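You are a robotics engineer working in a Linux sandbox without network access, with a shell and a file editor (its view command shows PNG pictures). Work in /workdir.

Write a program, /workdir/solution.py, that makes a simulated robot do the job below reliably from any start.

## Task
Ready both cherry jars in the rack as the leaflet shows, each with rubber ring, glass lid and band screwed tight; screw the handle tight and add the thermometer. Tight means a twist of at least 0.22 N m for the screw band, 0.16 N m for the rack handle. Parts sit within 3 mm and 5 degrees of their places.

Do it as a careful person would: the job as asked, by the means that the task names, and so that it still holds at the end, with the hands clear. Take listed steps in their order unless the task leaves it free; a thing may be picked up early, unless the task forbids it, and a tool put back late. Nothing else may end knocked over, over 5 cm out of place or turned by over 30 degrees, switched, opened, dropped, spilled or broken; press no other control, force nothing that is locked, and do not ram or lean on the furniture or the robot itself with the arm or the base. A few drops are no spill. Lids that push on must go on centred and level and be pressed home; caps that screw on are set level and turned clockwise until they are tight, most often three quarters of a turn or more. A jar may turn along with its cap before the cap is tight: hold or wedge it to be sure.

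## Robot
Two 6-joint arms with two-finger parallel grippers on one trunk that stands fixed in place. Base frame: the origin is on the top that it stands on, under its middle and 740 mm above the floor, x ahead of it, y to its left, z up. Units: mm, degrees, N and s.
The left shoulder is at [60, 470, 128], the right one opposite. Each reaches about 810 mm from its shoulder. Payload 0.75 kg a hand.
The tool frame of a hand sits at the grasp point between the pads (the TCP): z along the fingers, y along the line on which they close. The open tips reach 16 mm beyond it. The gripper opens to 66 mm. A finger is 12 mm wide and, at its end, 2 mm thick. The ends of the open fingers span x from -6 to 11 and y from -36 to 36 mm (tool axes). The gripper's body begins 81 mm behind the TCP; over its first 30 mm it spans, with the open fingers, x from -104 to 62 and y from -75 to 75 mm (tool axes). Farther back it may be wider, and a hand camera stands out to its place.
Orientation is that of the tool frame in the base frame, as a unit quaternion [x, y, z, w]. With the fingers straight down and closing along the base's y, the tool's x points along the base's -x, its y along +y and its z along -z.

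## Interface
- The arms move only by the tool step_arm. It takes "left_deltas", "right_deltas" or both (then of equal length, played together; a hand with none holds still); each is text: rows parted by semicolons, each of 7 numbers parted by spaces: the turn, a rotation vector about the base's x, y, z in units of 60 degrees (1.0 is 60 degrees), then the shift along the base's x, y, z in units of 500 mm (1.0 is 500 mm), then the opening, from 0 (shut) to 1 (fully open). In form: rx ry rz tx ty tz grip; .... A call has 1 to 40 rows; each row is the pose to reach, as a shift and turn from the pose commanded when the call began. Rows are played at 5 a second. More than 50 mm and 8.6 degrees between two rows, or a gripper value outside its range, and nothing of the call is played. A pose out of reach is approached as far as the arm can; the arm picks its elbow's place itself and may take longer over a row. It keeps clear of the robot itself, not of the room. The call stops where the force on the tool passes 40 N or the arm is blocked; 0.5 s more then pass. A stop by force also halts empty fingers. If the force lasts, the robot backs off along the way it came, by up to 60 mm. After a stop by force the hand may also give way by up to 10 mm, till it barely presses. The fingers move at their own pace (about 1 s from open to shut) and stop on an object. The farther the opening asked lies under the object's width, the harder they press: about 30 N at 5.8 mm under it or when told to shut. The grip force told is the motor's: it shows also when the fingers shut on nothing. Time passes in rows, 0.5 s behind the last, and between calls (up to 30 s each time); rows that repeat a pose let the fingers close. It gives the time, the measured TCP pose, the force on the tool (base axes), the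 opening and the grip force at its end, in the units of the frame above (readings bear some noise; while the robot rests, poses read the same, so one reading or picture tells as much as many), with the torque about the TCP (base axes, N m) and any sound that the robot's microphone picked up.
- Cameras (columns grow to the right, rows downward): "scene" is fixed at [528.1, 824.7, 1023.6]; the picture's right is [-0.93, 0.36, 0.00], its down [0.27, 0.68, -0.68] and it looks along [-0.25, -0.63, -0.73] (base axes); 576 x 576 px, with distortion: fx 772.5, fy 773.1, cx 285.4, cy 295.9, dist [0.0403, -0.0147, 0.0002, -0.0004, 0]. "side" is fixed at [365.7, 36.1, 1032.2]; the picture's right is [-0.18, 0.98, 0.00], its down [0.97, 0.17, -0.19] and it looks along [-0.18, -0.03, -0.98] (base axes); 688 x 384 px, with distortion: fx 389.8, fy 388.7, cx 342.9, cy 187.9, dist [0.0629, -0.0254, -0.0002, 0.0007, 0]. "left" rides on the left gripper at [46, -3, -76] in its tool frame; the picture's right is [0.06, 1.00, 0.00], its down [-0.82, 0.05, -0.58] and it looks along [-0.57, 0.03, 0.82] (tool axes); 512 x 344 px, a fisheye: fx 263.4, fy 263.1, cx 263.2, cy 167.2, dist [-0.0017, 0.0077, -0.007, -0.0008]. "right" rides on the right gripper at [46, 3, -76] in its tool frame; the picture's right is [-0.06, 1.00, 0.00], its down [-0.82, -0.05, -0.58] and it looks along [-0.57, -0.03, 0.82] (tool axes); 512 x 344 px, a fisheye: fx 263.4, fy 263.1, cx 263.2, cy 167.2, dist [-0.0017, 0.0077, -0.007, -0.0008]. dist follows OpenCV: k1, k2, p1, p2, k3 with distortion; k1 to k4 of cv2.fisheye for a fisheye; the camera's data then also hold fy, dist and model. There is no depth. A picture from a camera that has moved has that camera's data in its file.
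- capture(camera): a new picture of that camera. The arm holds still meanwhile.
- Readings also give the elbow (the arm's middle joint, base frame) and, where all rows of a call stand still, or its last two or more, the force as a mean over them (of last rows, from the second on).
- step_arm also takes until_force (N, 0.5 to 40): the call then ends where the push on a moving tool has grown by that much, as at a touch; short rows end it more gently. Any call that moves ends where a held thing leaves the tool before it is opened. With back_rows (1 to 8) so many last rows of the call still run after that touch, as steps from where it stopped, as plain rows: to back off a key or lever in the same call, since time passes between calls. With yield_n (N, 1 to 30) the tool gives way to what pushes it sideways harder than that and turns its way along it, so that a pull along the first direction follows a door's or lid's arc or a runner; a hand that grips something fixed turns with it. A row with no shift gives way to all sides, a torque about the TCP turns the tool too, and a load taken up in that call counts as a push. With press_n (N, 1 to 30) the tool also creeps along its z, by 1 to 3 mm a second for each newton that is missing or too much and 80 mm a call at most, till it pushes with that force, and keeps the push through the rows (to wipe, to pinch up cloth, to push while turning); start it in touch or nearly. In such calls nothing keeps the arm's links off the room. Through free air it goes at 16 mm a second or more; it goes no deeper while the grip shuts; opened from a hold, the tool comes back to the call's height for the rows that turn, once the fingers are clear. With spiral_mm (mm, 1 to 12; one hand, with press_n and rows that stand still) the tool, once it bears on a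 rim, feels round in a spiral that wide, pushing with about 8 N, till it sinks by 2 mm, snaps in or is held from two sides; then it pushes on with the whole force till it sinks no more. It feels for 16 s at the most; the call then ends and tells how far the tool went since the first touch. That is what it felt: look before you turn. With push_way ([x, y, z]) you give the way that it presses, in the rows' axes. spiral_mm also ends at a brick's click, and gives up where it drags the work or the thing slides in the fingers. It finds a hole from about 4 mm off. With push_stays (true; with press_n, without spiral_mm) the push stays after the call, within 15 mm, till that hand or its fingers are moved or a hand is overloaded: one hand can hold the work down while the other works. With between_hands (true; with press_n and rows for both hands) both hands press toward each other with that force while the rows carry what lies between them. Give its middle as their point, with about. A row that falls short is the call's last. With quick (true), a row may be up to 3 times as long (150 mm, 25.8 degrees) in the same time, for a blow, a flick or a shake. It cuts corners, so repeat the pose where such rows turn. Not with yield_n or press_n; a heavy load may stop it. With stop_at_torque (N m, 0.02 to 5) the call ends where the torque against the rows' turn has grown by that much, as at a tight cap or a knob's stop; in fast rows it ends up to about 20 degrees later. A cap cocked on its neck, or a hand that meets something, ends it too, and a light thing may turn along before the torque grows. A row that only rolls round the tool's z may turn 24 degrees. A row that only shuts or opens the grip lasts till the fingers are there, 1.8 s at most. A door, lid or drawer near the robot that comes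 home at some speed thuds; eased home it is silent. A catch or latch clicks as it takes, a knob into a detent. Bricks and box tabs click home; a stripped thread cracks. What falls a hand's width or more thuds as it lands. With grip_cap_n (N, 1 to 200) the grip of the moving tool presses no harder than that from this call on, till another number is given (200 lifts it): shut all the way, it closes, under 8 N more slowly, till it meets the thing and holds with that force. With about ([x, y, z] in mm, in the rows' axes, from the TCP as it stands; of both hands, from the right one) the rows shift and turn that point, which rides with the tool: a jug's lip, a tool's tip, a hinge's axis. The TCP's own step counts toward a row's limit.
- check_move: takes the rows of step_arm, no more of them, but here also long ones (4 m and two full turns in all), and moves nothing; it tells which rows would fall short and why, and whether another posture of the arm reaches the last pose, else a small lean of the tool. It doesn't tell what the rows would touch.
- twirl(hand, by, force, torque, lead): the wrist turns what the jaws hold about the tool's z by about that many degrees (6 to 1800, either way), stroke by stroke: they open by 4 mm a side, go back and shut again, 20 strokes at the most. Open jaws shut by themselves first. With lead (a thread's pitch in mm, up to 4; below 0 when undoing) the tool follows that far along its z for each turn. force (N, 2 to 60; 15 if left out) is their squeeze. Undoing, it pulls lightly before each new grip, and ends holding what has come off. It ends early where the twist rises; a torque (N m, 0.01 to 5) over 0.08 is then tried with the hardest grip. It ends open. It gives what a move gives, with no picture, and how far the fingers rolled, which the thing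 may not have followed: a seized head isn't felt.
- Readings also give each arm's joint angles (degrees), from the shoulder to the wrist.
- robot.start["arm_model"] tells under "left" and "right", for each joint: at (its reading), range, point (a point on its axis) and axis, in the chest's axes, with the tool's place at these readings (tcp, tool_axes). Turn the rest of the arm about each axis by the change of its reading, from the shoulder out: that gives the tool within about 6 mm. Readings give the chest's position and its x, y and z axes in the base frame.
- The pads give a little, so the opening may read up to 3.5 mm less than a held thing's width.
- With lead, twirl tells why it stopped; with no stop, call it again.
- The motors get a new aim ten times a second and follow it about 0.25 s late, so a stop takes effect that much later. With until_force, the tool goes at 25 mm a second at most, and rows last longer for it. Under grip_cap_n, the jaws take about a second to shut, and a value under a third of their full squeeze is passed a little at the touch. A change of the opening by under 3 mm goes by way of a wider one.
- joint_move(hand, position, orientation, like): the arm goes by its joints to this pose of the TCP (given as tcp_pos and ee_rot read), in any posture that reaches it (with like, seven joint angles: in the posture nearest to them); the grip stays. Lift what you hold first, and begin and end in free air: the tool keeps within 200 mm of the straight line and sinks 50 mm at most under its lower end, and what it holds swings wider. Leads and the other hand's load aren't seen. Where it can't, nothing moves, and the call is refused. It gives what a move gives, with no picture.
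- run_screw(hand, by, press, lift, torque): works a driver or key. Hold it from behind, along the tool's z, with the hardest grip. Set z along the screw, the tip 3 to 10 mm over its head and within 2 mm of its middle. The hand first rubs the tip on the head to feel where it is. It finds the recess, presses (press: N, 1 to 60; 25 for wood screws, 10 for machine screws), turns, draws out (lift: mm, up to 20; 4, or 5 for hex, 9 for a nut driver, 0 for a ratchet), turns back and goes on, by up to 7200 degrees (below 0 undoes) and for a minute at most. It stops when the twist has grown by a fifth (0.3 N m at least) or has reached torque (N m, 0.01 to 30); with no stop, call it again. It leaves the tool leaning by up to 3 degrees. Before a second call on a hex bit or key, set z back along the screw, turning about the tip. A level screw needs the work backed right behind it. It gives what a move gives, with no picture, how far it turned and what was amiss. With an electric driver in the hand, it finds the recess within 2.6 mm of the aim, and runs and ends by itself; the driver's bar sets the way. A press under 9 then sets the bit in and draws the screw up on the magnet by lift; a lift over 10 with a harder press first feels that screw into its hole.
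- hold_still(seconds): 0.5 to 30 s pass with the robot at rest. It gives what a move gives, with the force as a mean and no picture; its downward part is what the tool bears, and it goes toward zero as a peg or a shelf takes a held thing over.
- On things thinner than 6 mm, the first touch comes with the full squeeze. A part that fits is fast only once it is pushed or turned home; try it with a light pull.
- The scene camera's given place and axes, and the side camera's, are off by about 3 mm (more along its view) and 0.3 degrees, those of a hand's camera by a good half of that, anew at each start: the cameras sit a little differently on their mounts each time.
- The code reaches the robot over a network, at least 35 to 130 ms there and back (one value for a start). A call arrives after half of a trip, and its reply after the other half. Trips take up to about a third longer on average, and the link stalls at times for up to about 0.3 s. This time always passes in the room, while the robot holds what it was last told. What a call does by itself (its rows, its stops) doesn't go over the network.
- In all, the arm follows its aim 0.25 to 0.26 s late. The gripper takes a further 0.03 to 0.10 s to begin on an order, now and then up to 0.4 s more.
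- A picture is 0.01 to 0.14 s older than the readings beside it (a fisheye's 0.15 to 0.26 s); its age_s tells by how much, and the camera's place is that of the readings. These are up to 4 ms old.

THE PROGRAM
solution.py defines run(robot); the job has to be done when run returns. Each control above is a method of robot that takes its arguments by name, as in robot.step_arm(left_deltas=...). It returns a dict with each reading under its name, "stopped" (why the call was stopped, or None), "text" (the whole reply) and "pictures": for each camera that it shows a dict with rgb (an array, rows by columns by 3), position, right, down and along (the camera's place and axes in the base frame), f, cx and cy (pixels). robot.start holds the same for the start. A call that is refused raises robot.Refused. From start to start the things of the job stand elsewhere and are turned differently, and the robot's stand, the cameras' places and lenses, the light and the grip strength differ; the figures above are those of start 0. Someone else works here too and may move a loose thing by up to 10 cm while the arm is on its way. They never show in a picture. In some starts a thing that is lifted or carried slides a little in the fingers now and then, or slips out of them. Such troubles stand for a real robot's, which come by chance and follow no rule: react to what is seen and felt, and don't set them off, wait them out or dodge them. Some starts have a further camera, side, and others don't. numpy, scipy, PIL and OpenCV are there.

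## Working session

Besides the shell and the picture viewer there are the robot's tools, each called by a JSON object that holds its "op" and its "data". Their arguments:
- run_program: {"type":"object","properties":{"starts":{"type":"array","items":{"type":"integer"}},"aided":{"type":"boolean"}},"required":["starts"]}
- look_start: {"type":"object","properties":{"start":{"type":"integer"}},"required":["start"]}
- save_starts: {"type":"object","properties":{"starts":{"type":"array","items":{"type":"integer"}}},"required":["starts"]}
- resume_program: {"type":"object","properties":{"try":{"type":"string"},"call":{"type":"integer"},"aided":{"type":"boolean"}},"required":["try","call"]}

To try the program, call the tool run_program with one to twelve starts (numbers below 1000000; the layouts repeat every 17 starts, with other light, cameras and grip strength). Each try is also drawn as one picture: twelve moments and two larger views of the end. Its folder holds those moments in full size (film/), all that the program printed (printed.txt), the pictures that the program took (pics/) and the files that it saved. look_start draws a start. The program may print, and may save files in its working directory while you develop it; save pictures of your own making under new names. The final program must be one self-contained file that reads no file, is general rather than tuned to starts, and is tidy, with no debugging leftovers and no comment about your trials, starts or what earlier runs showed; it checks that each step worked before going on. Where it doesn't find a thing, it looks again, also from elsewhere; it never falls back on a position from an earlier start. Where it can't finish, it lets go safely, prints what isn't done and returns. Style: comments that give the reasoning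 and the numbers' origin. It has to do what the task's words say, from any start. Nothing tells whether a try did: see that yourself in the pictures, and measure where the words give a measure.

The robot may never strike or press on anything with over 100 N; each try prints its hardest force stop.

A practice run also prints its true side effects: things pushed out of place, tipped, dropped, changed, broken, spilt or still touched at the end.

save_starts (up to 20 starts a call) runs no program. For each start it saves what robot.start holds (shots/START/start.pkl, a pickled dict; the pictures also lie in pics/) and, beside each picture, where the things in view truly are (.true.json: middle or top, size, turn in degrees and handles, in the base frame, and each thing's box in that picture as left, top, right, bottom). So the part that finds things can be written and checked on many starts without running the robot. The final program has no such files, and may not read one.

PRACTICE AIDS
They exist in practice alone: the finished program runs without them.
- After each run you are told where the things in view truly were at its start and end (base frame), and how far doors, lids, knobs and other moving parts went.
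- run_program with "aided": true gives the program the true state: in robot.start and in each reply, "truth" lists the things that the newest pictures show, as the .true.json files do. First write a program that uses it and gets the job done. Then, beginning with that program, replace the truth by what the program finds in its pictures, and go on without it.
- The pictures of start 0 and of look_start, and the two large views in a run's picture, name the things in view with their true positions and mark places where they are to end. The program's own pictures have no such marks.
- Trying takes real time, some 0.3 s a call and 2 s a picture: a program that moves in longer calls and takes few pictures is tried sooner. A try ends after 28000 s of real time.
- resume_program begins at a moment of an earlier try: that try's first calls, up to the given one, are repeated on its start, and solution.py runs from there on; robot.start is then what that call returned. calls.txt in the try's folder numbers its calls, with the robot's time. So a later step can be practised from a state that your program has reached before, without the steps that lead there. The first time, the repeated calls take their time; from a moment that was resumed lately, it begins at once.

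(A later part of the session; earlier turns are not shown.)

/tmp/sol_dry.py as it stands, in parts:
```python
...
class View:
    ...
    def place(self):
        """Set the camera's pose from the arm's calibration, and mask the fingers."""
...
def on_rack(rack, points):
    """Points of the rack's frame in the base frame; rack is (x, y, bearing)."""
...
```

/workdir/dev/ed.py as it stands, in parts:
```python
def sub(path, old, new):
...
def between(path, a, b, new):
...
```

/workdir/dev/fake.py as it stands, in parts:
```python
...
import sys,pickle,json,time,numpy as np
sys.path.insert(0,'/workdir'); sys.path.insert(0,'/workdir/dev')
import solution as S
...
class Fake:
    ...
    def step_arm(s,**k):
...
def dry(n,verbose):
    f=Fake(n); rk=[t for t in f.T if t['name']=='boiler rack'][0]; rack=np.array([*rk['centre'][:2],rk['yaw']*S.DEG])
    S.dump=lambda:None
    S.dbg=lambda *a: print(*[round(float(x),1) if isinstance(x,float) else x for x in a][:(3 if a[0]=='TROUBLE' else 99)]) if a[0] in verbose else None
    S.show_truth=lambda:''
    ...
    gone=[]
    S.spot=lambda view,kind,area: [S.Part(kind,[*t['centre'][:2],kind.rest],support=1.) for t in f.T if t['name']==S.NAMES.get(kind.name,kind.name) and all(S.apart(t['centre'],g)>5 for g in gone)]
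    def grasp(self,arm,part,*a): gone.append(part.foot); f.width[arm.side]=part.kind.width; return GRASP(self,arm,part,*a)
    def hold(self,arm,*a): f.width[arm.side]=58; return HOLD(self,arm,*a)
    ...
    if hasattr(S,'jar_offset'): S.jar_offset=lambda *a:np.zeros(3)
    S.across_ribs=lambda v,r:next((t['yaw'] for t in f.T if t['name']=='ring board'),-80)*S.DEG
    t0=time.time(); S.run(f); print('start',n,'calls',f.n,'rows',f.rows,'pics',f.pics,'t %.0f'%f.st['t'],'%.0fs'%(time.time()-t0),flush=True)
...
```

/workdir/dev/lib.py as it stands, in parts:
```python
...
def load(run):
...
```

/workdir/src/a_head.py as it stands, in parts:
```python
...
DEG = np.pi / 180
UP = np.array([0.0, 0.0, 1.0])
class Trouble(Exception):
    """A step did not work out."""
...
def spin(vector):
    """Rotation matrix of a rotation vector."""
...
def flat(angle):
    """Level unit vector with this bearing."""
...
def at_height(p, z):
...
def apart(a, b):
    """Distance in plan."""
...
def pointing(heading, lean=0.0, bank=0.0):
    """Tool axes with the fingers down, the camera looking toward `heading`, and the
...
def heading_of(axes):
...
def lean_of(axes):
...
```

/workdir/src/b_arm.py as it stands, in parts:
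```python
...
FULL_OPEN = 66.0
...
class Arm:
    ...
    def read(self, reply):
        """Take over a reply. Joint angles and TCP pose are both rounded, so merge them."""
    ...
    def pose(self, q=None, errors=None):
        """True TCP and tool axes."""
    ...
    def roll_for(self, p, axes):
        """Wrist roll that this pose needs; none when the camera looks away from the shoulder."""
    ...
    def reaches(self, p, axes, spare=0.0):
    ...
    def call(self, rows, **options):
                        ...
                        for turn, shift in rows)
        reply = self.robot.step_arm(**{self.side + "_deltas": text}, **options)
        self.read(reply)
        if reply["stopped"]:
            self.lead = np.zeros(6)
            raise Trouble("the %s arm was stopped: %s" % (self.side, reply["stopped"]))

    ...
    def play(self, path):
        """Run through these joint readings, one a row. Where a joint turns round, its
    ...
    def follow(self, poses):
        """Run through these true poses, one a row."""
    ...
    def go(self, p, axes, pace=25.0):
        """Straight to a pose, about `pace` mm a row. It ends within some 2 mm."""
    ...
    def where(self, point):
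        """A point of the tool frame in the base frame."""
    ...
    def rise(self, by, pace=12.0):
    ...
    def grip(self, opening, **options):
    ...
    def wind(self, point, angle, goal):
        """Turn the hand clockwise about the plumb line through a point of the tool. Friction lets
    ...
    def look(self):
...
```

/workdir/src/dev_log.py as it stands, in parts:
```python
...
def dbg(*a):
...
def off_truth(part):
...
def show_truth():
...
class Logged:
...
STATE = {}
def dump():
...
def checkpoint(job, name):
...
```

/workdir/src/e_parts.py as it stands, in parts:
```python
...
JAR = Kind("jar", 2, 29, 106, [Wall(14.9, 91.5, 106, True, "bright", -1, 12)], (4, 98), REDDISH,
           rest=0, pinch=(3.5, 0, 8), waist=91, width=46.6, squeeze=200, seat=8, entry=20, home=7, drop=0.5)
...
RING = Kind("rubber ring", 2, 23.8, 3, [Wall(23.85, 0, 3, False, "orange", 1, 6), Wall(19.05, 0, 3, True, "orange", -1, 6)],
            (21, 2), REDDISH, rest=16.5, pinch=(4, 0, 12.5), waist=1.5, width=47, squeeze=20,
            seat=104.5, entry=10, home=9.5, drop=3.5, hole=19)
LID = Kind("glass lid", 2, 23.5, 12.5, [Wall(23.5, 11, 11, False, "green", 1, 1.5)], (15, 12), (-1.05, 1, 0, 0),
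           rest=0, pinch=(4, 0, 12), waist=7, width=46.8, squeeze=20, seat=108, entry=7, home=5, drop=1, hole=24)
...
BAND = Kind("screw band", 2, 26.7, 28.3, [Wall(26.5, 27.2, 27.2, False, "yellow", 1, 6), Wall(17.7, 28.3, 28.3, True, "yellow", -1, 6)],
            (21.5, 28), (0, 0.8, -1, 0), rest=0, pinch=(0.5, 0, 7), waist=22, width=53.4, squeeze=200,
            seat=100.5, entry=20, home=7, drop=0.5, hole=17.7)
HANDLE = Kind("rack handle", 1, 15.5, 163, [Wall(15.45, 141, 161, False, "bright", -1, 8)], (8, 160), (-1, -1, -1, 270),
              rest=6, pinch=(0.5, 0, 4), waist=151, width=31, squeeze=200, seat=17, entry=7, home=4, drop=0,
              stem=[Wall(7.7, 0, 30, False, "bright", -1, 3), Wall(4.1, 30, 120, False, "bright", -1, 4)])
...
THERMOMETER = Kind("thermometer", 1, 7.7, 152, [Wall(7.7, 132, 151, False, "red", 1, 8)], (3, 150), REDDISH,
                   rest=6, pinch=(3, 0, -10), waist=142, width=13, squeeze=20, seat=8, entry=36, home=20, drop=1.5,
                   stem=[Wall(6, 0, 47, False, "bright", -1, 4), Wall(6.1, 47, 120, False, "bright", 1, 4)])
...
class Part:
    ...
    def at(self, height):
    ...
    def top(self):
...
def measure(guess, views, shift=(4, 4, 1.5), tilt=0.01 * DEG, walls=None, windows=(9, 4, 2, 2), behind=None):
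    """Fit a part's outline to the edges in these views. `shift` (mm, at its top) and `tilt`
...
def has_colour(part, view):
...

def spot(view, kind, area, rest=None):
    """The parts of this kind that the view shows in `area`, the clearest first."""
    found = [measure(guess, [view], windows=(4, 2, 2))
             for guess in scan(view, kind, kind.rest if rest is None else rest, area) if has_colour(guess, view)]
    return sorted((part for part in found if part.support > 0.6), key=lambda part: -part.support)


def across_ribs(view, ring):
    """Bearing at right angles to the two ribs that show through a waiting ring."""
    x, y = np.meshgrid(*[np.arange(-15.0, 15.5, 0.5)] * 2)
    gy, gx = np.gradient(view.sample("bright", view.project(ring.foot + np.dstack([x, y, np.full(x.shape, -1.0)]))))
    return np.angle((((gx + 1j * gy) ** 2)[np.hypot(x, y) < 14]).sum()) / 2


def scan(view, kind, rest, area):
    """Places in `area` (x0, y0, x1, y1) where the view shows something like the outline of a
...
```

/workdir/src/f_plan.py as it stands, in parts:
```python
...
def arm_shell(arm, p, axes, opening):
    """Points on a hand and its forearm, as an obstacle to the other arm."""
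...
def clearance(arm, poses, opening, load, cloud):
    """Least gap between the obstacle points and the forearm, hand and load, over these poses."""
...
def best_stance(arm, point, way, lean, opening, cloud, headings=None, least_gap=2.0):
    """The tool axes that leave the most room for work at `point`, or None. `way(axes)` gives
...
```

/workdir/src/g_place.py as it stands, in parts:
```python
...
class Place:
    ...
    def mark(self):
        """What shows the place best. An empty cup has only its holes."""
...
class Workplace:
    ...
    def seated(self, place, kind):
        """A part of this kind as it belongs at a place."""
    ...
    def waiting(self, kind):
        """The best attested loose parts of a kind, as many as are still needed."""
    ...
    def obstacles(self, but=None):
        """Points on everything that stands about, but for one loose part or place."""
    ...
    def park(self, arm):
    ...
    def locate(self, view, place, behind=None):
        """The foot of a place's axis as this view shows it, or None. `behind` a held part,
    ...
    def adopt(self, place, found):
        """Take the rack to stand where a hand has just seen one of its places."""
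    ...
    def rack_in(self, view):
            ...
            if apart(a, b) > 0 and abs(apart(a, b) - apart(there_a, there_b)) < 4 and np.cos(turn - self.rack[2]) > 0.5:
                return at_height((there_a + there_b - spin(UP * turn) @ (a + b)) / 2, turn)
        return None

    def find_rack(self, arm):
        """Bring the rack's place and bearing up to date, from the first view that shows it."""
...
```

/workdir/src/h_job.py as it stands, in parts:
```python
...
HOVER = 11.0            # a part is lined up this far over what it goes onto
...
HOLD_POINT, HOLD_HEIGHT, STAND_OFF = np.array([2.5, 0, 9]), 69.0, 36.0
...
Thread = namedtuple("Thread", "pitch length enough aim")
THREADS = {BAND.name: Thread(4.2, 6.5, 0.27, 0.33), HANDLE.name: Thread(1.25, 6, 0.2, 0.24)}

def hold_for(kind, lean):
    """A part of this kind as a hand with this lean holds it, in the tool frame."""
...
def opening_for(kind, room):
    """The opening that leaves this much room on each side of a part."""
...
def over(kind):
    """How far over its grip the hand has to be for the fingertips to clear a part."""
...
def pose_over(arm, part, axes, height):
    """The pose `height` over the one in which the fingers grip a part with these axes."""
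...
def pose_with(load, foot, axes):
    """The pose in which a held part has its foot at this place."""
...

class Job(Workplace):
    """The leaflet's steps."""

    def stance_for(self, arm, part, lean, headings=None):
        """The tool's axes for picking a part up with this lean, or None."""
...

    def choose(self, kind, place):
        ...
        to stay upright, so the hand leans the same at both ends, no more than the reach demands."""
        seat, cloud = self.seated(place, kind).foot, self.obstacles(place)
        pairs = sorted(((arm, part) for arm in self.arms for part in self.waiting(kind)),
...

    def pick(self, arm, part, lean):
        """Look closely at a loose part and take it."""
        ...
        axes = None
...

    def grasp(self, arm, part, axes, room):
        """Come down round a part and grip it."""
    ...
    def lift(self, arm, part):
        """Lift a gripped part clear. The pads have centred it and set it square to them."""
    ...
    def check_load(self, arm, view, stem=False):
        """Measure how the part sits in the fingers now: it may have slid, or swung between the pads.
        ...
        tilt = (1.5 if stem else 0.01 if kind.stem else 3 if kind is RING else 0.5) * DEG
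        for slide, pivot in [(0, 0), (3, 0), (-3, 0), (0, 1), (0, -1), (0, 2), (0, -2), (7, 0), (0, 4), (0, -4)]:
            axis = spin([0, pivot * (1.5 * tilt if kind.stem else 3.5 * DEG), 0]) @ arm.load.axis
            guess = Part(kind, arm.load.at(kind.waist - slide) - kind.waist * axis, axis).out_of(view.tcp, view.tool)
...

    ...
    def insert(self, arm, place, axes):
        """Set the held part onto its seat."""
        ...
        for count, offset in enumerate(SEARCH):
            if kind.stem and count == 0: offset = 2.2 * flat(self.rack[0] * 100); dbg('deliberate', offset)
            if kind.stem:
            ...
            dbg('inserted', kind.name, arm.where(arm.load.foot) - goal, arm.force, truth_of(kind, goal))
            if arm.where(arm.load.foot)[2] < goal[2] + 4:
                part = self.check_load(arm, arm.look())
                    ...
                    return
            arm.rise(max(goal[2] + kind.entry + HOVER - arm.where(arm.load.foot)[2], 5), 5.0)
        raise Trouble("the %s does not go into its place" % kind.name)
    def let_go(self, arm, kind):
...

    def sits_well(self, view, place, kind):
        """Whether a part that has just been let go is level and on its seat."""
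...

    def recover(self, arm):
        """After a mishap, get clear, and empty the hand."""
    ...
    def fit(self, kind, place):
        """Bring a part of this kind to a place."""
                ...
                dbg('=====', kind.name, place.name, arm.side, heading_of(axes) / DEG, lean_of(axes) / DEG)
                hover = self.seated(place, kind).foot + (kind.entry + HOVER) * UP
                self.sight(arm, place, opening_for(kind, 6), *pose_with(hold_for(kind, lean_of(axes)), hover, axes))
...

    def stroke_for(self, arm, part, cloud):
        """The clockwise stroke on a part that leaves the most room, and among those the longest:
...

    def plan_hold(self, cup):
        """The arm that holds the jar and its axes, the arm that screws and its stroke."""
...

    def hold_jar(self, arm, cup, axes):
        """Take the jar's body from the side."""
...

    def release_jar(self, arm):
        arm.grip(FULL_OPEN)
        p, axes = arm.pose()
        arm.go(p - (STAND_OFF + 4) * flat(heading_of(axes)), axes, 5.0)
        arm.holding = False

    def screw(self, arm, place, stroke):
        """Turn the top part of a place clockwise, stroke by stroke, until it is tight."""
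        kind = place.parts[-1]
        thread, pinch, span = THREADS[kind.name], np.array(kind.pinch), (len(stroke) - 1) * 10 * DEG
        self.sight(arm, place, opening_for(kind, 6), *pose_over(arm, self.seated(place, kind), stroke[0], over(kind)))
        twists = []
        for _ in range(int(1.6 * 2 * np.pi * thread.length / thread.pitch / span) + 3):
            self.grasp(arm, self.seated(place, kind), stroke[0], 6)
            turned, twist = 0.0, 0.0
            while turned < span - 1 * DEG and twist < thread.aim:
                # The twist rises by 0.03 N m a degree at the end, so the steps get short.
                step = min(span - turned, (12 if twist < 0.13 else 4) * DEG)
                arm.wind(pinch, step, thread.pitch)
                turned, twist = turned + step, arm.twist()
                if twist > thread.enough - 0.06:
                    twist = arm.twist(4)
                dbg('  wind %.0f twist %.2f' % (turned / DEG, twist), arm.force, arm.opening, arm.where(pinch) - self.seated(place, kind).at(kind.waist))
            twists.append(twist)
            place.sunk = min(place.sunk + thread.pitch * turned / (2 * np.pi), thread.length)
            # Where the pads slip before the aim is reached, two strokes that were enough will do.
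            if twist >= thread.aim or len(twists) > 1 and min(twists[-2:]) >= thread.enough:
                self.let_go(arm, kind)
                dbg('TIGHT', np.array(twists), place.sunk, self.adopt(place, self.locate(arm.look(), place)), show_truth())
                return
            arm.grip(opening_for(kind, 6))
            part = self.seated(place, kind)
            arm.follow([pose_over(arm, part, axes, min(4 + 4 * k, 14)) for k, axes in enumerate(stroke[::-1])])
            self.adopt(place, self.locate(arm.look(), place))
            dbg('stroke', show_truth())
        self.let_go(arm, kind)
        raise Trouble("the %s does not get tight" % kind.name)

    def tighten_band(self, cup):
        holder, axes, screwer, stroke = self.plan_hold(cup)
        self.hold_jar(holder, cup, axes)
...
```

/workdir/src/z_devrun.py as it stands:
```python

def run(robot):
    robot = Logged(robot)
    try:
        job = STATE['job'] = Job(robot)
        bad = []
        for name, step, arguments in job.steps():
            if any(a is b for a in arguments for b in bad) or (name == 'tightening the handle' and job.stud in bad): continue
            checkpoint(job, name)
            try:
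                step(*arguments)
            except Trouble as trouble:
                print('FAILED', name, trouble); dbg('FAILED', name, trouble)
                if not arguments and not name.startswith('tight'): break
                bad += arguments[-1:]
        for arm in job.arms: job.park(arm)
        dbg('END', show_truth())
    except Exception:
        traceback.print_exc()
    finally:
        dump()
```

```bash
cd /workdir && cat > /tmp/e2.py <<'E'
import sys; sys.path.insert(0,'/workdir/dev')
from ed import *
sub('g_place.py','return at_height((there_a + there_b - spin(UP * turn) @ (a + b)) / 2, turn)','return np.r_[(there_a + there_b - spin(UP * turn) @ (a + b))[:2] / 2, turn]')
between('e_parts.py','def spot(','def across_ribs','''def spot(view, kind, area, rest=None):
    """The parts of this kind that the view shows in `area`, the clearest first."""
    # A ring that has been dropped may lie beside its board.
    rests = [rest] if rest is not None else [kind.rest] + [0] * (kind is RING)
    found = sorted((measure(guess, [view], windows=(4, 2, 2)) for rest in rests for guess in scan(view, kind, rest, area)
                    if has_colour(guess, view)), key=lambda part: -part.support)
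    return [part for k, part in enumerate(found)
            if part.support > 0.6 and all(apart(part.foot, better.foot) > 20 for better in found[:k])]


''')
sub('h_job.py','Thread(1.25, 6, 0.2, 0.24)','Thread(1.25, 4.9, 0.22, 0.27)')
sub('h_job.py','''class Job(Workplace):''','''def poses_at(arm, part, axes):
    """The poses in which a hand has brought a part to its seat, halfway in and over its entry, and
    the one from which it looks there first. The picture ends 2 degrees behind the fingers'
    line, so a hand that leans has to stand back for that."""
    kind, lean, ahead = part.kind, lean_of(axes), flat(heading_of(axes))
    poses = [pose_with(hold_for(kind, lean), part.at(height), axes) for height in (0, kind.entry / 2, kind.entry + HOVER)]
    sight = part.at(kind.entry) - poses[-1][0] - axes @ arm.mount
    return poses + [(poses[-1][0] - max(-sight[2] * np.tan(lean + 6 * DEG) - sight @ ahead, 0) * ahead, axes)]


class Job(Workplace):''')
between('h_job.py','        seat, cloud = self.seated(place, kind).foot','    def pick(','''        seated, cloud = self.seated(place, kind), self.obstacles(place)
        pairs = sorted(((arm, part) for arm in self.arms for part in self.waiting(kind)),
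                       key=lambda pair: apart(pair[0].shoulder, pair[1].foot) - 200 * pair[1].support)
        # Beyond 36 degrees, the fingers' backs would meet the table beside a low part.
        for least_gap, lean in product((7, 2), np.arange(0, 61 if kind.height > 100 else 37, 2) * DEG):
            for arm, part in pairs:
                axes = best_stance(arm, seated.at(kind.entry), lambda axes: poses_at(arm, seated, axes),
                                   lean, opening_for(kind, 6), cloud, least_gap=least_gap)
                if axes is not None and self.stance_for(arm, part, lean) is not None:
                    return arm, part, axes
        raise Trouble("no %s is within reach" % kind.name)

''')
sub('h_job.py','''        for slide, pivot in [(0, 0), (3, 0), (-3, 0), (0, 1), (0, -1), (0, 2), (0, -2), (7, 0), (0, 4), (0, -4)]:
''','''        pivots = [] if kind is LID else [1, -1, 2, -2, 4, -4]     # the lid's one faint rim tells no tilt
        for slide, pivot in [(slide, 0) for slide in (0, 3, -3, 7)] + [(0, pivot) for pivot in pivots]:
''')
sub('h_job.py',"if kind.stem and count == 0: offset = 2.2 * flat(self.rack[0] * 100); dbg('deliberate', offset)","if kind.stem and count == 0 and int(self.rack[0] * 100) % 2: offset = 4.5 * flat(self.rack[0] * 100); dbg('deliberate', offset)")
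between('h_job.py','            if arm.where(arm.load.foot)[2] < goal[2] + 4:','            arm.rise(max(goal','''            if arm.where(arm.load.foot)[2] < kind.seat + kind.home:
                part = self.check_load(arm, arm.look())
                # A part that has caught on one side has swung instead of going in.
                highest = part.foot[2] + kind.radius * np.sin(part.tilt)
                dbg('highest', highest - kind.seat, part.foot - goal, show_truth())
                if highest < kind.seat + kind.home and apart(part.foot, goal) < 7:
                    return
''')
between('h_job.py','    def sits_well(','    def recover(','''    def misfit(self, view, place, kind):
        """A part that has just been let go, if it is not level and on its seat."""
        guess = self.seated(place, kind)
        # Only the two rims of ring and band tell a tilt; a long part's top leans by its play.
        part = measure(guess, [view], shift=(3, 3, 2), tilt=(3 if kind in (RING, BAND) else 0.01) * DEG)
        dbg('SITS', kind.name, part.top - guess.top, 'tilt', part.tilt / DEG, part.support, has_colour(part, view), off_truth(part))
        if part.support < 0.5 and not has_colour(part, view):
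            raise Trouble("the %s has fallen off" % kind.name)
        amiss = part.top[2] > guess.top[2] + 3.2 or part.tilt > 5 * DEG or apart(part.top, guess.top) > (10 if kind.stem else 5)
        return part if amiss and part.support > 0.4 else None

    def settle(self, arm, place, axes):
        """Put the held part in its place and let go; take it up again if it does not sit well."""
        kind = arm.load.kind
        for _ in range(3):
            self.insert(arm, place, axes)
            if kind is HANDLE:      # it would not stand before its thread has caught
                for goal in [arm.where(arm.load.foot)] * 3:
                    arm.wind(arm.load.foot, 12 * DEG, goal)
            self.let_go(arm, kind)
            part = self.misfit(arm.look(), place, kind)
            if part is None:
                return
            dbg('MISFIT', show_truth())
            self.grasp(arm, part, arm.pose()[1], 6)
            self.lift(arm, part)
        raise Trouble("the %s does not sit well" % kind.name)

''')
between('h_job.py',"                hover = self.seated(place, kind).foot + (kind.entry + HOVER) * UP","    def stroke_for(",'''                self.sight(arm, place, opening_for(kind, 6), *poses_at(arm, self.seated(place, kind), axes)[-1])
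                self.pick(arm, part, lean_of(axes))
                self.settle(arm, place, axes)
                place.parts.append(kind)
                return
            except Trouble as trouble:
                dbg('TROUBLE', trouble, show_truth())
                last = trouble
                if arm:
                    self.recover(arm)
        raise last

    def fit_both(self, kind):
        """The far cup first, so that nothing has to pass over the near one's stack."""
        source = np.mean([part.foot for part in self.waiting(kind)] or [np.zeros(3)], axis=0)
        for cup in sorted(self.cups, key=lambda cup: -apart(on_rack(self.rack, cup.spot), source)):
            checkpoint(self, 'fit %s %s' % (kind.name, cup.name))
            self.fit(kind, cup)

''')
between('h_job.py','    def plan_hold(','    def hold_jar(','''    def holds_for(self, arm, cup):
        """The ways for a hand to take a cup's jar from the side, the best first: (clearance, TCP, axes)."""
        cloud, holds = np.vstack([self.obstacles(cup)] + self.boards), []
        for lean, heading in product((84 * DEG, 78 * DEG), np.arange(0, 360, 6) * DEG):
            axes = pointing(heading, lean)
            p = on_rack(self.rack, cup.spot) + HOLD_HEIGHT * UP - axes @ HOLD_POINT
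            back = p - STAND_OFF * flat(heading)
            way = [(p, axes), (back, axes), (back + 50 * UP, axes), (back + 100 * UP, axes)]
            if all(arm.reaches(*pose) for pose in way):
                holds.append((clearance(arm, way, FULL_OPEN, None, cloud), p, axes))
        return sorted(holds, key=lambda hold: -min(hold[0], 25) - 60 * lean_of(hold[2]))

    def plan_hold(self, place):
        """The arm that holds, the cup whose jar it holds and its axes; the arm that screws and its stroke."""
        part, cloud, plans = self.seated(place, place.mark), self.obstacles(place), []
        cups = [place] if place in self.cups else self.cups
        for cup, (holder, screwer) in product(cups, (self.arms, self.arms[::-1])):
            for gap, p, axes in self.holds_for(holder, cup)[:12 if cup is place else 3]:
                merit, room, stroke = self.stroke_for(screwer, part, np.vstack([cloud, arm_shell(holder, p, axes, 58)]))
                if min(gap, room) > 2:
                    plans.append((merit + min(gap - room, 0) + 0.1 * min(gap, 25), holder, cup, axes, screwer, stroke))
        if not plans:
            raise Trouble("the hands find no room to hold a jar and screw the %s" % part.kind.name)
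        merit, holder, cup, axes, screwer, stroke = max(plans, key=lambda plan: plan[0])
        dbg('===== hold', holder.side, cup.name, 'merit %.0f heading %.0f lean %.0f roll %.0f' % (merit, heading_of(axes) / DEG, lean_of(axes) / DEG, holder.roll_for(part.foot, axes) / DEG),
            screwer.side, 'roll %.0f lean %.0f stroke %d' % (screwer.roll_for(part.foot, stroke[0]) / DEG, lean_of(stroke[0]) / DEG, 10 * len(stroke) - 10))
        return max(plans, key=lambda plan: plan[0])[1:]

''')
between('h_job.py','    def release_jar(','','') if False else None
s=open('/workdir/src/h_job.py').read(); i=s.index('    def release_jar(')
open('/workdir/src/h_job.py','w').write(s[:i]+'''    def release_jar(self, arm):
        if arm.holding:
            arm.grip(FULL_OPEN)
            p, axes = arm.pose()
            arm.go(p - (STAND_OFF + 4) * flat(heading_of(axes)), axes, 5.0)
            arm.holding = False

    def twist_on(self, arm, place, span, twist):
        """One stroke on the gripped top part of a place. Gives the twist at its end; `twist` is the last one's."""
        kind, thread = place.mark, THREADS[place.mark.name]
        goal = at_height(on_rack(self.rack, place.spot), arm.where(kind.pinch)[2])
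        while span > 1 * DEG and twist < thread.aim:
            # At the thread's end the twist rises by 0.05 N m a degree, so the steps get short.
            step = min(span, (3 if twist > 0.12 else 8 if place.sunk > 0.85 * thread.length else 24) * DEG)
            sinks = thread.pitch * step / (2 * np.pi)
            goal, span, place.sunk = goal - sinks * UP, span - step, min(place.sunk + sinks, thread.length)
            arm.wind(kind.pinch, step, goal)
            twist = arm.twist()
            if twist > thread.enough - 0.06:
                twist = arm.twist(4)
            dbg('  wind %.0f twist %.2f' % (span / DEG, twist), arm.force, arm.opening, arm.where(kind.pinch) - goal)
        return twist

    def screw(self, arm, place, stroke):
        """Turn the top part of a place clockwise, stroke by stroke, until it is tight."""
        kind, thread, span = place.mark, THREADS[place.mark.name], (len(stroke) - 1) * 10 * DEG
        self.sight(arm, place, opening_for(kind, 6), *pose_over(arm, self.seated(place, kind), stroke[0], over(kind)))
        twist = 0.0
        # Twice the thread's turns are allowed: it may catch late, or the pads may slip.
        for _ in range(int(4 * np.pi * thread.length / thread.pitch / span) + 2):
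            self.grasp(arm, self.seated(place, kind), stroke[0], 6)
            before, twist = twist, self.twist_on(arm, place, span, twist)
            # Where the pads slip before the aim is reached, two strokes that were enough will do.
            if twist >= thread.aim or min(before, twist) >= thread.enough:
                self.let_go(arm, kind)
                dbg('TIGHT', before, twist, place.sunk, show_truth())
                return
            arm.grip(opening_for(kind, 6))
            part = self.seated(place, kind)
            arm.follow([pose_over(arm, part, axes, min(4 + 4 * k, 14)) for k, axes in enumerate(stroke[::-1])])
            self.adopt(place, self.locate(arm.look(), place))
            dbg('stroke', show_truth())
        raise Trouble("the %s does not get tight" % kind.name)

    def tighten(self, place):
        """Screw the top part of a place tight, while the other hand keeps jar and rack from turning."""
        checkpoint(self, 'tighten ' + place.name)
        for _ in range(3):
            holder, cup, axes, screwer, stroke = self.plan_hold(place)
            try:
                self.find_rack(holder)
                self.hold_jar(holder, cup, axes)
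                return self.screw(screwer, place, stroke)
            except Trouble as trouble:
                dbg('TROUBLE', trouble, show_truth())
                last = trouble
                self.recover(screwer)
            finally:
                self.park(screwer)
                self.release_jar(holder)
        raise last

    def clear_hands(self):
        """Leave both hands empty and away from the work, as far as that can be done."""
        for arm in sorted(self.arms, key=lambda arm: arm.holding):
            for action in [self.release_jar] + [self.recover] * bool(arm.load) + [self.park]:
                try:
                    action(arm)
                except Trouble as trouble:
                    print("While clearing the hands:", trouble)

    def steps(self):
        """The leaflet's steps in their order: what is to be done, and how."""
        return [("finding the rack and the parts", self.get_bearings),
                ("jars into the rack", lambda: self.fit_both(JAR)),
                ("rubber rings onto the jars", lambda: self.fit_both(RING)),
                ("glass lids onto the jars", lambda: self.fit_both(LID)),
                ("screw bands onto the jars", lambda: self.fit_both(BAND)),
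                ("first band tight", lambda: self.tighten(self.cups[0])),
                ("second band tight", lambda: self.tighten(self.cups[1])),
                ("handle onto its stud", lambda: self.fit(HANDLE, self.stud)),
                ("handle tight", lambda: self.tighten(self.stud)),
                ("thermometer into its tube", lambda: self.fit(THERMOMETER, self.tube))]
''')
open('/workdir/src/z_devrun.py','w').write('''

def run(robot):
    robot = Logged(robot)
    try:
        job = STATE['job'] = Job(robot)
        for name, step in job.steps():
            checkpoint(job, name)
            try:
                step()
            except Trouble as trouble:
                print('FAILED', name, trouble); dbg('FAILED', name, trouble)
                if name.startswith('finding'): break
        job.clear_hands()
        dbg('END', show_truth())
    except Exception:
        traceback.print_exc()
    finally:
        dump()
''')
sub('b_arm.py','''        reply = self.robot.step_arm(**{self.side + "_deltas": text}, **options)
''','''        try:
            reply = self.robot.step_arm(**{self.side + "_deltas": text}, **options)
        except self.robot.Refused as refusal:
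            raise Trouble("a move of the %s arm was refused: %s" % (self.side, refusal))
''')
E
python3 /tmp/e2.py && dev/build.sh && sed -i 's/S.spot=lambda view,kind,area: \[/S.spot=lambda view,kind,area,rest=None: [] if rest is not None else [/' dev/fake.py && sed -i 's/^    S.across_ribs=/    S.Job.rack_in=lambda s,v:rack\n    S.across_ribs=/' dev/fake.py && (OMP_NUM_THREADS=1 python3 dev/fake.py '=====,===== hold,TROUBLE,FAILED' 7 13 > /tmp/f1.txt 2>&1 & OMP_NUM_THREADS=1 python3 dev/fake.py '=====,===== hold,TROUBLE,FAILED' 15 9 > /tmp/f2.txt 2>&1; wait; cat /tmp/f1.txt /tmp/f2.txt)
```

```text
===== jar first cup right 78.1 0.0
===== jar second cup right 75.8 0.0
===== rubber ring first cup right 78.1 0.0
===== rubber ring second cup right 75.8 0.0
===== glass lid second cup right 75.8 8.0
===== glass lid first cup left -78.1 0.0
===== screw band second cup right 75.8 4.0
===== screw band first cup left -78.1 0.0
===== hold left first cup merit 16 heading -132 lean 84 roll -54 right roll 20 lean 0 stroke 100
===== hold right second cup merit 3 heading -216 lean 84 roll 68 left roll 30 lean 21 stroke 60
===== rack handle stud left -70.3 6.0
===== hold left first cup merit 19 heading -132 lean 84 roll -52 right roll 140 lean 0 stroke 280
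===== thermometer tube left -146.0 28.0
start 7 calls 631 rows 3257 pics 100 t 1062 51s
===== jar first cup left -63.0 0.0
===== jar second cup right 78.2 0.0
===== rubber ring first cup right 76.7 30.0
===== rubber ring second cup right 78.2 0.0
===== glass lid second cup left -75.6 0.0
===== glass lid first cup left -63.0 0.0
===== screw band second cup left -75.6 0.0
===== screw band first cup left -63.0 0.0
===== hold right first cup merit 8 heading -228 lean 84 roll 55 left roll 60 lean 0 stroke 90
===== hold right second cup merit 15 heading -216 lean 84 roll 66 left roll 90 lean 0 stroke 100
===== rack handle stud left -70.1 0.0
===== hold right second cup merit 19 heading -258 lean 78 roll 25 left roll 140 lean 0 stroke 280
===== thermometer tube left -195.4 0.0
start 13 calls 655 rows 3368 pics 99 t 1099 35s
===== jar first cup right 72.6 0.0
===== jar second cup right 76.7 0.0
===== rubber ring first cup right 72.6 0.0
===== rubber ring second cup right 76.7 0.0
===== glass lid second cup left -81.4 10.0
===== glass lid first cup left -71.8 0.0
===== screw band second cup left -81.4 12.0
===== screw band first cup left -71.8 0.0
===== hold left first cup merit 16 heading -168 lean 84 roll -96 right roll -10 lean 0 stroke 100
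===== hold right second cup merit 9 heading -240 lean 78 roll 43 left roll 40 lean 12 stroke 60
===== rack handle stud left -77.0 2.0
===== hold left first cup merit 19 heading -132 lean 84 roll -55 right roll 140 lean 0 stroke 280
===== thermometer tube left -43.7 12.0
start 15 calls 695 rows 3375 pics 105 t 1127 51s
===== jar first cup left -77.6 4.0
===== jar second cup left -76.2 0.0
===== rubber ring first cup left -77.6 4.0
===== rubber ring second cup left -76.2 0.0
===== glass lid second cup right 79.0 0.0
===== glass lid first cup right 73.1 0.0
===== screw band second cup right 79.0 0.0
===== screw band first cup right 73.1 0.0
===== hold right first cup merit 7 heading 24 lean 84 roll -49 left roll 0 lean 6 stroke 60
===== hold left second cup merit 16 heading -120 lean 84 roll -44 right roll 30 lean 0 stroke 100
===== rack handle stud right 76.4 0.0
===== hold left second cup merit 19 heading -120 lean 84 roll -43 right roll 140 lean 0 stroke 280
===== thermometer tube right 11.5 0.0
start 9 calls 691 rows 3563 pics 105 t 1162 56s
```

```bash
cd /workdir && (OMP_NUM_THREADS=1 python3 dev/fake.py '=====,===== hold,TROUBLE,FAILED' 0 1 2 3 4 5 6 > /tmp/f1.txt 2>&1 & OMP_NUM_THREADS=1 python3 dev/fake.py '=====,===== hold,TROUBLE,FAILED' 8 10 11 12 14 16 > /tmp/f2.txt 2>&1; wait; cat /tmp/f1.txt /tmp/f2.txt | grep -v ' 0.0$' | grep -v 'merit 1[0-9]')
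```

```text
===== jar first cup right 80.5 10.0
===== rubber ring first cup right 80.5 10.0
start 0 calls 598 rows 3197 pics 102 t 1028 47s
===== jar first cup right 72.1 4.0
===== rubber ring first cup right 72.1 4.0
start 1 calls 808 rows 4089 pics 113 t 1343 35s
===== glass lid second cup right 71.8 6.0
===== screw band second cup left -77.1 8.0
start 2 calls 600 rows 3097 pics 101 t 1009 38s
===== glass lid second cup left -77.8 10.0
===== screw band second cup left -77.8 10.0
start 3 calls 740 rows 3712 pics 109 t 1223 35s
===== glass lid second cup left -76.0 8.0
===== screw band second cup left -76.0 8.0
===== thermometer tube left -18.5 4.0
start 4 calls 737 rows 3665 pics 111 t 1212 43s
===== screw band second cup right 81.5 2.0
start 5 calls 624 rows 3319 pics 102 t 1069 51s
start 6 calls 542 rows 2987 pics 98 t 950 69s
===== jar first cup right 77.4 4.0
===== rubber ring first cup right 77.4 4.0
start 8 calls 558 rows 3018 pics 99 t 966 33s
===== jar first cup left -78.8 12.0
===== rubber ring first cup left -78.8 12.0
===== hold left first cup merit 7 heading -138 lean 78 roll -59 right roll 10 lean 0 stroke 80
start 10 calls 669 rows 3590 pics 105 t 1153 49s
===== jar first cup right 79.1 14.0
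===== rubber ring first cup right 79.1 14.0
===== hold right first cup merit 9 heading -210 lean 84 roll 71 left roll 90 lean 0 stroke 100
start 11 calls 700 rows 3640 pics 106 t 1183 49s
start 12 calls 656 rows 3360 pics 103 t 1098 63s
===== jar first cup right 71.2 8.0
===== rubber ring first cup right 71.2 8.0
start 14 calls 651 rows 3480 pics 104 t 1119 30s
===== jar first cup right 83.0 12.0
===== rubber ring first cup right 83.0 12.0
===== hold left first cup merit 9 heading -132 lean 84 roll -53 right roll 30 lean 12 stroke 60
start 16 calls 575 rows 3137 pics 99 t 1001 30s
```

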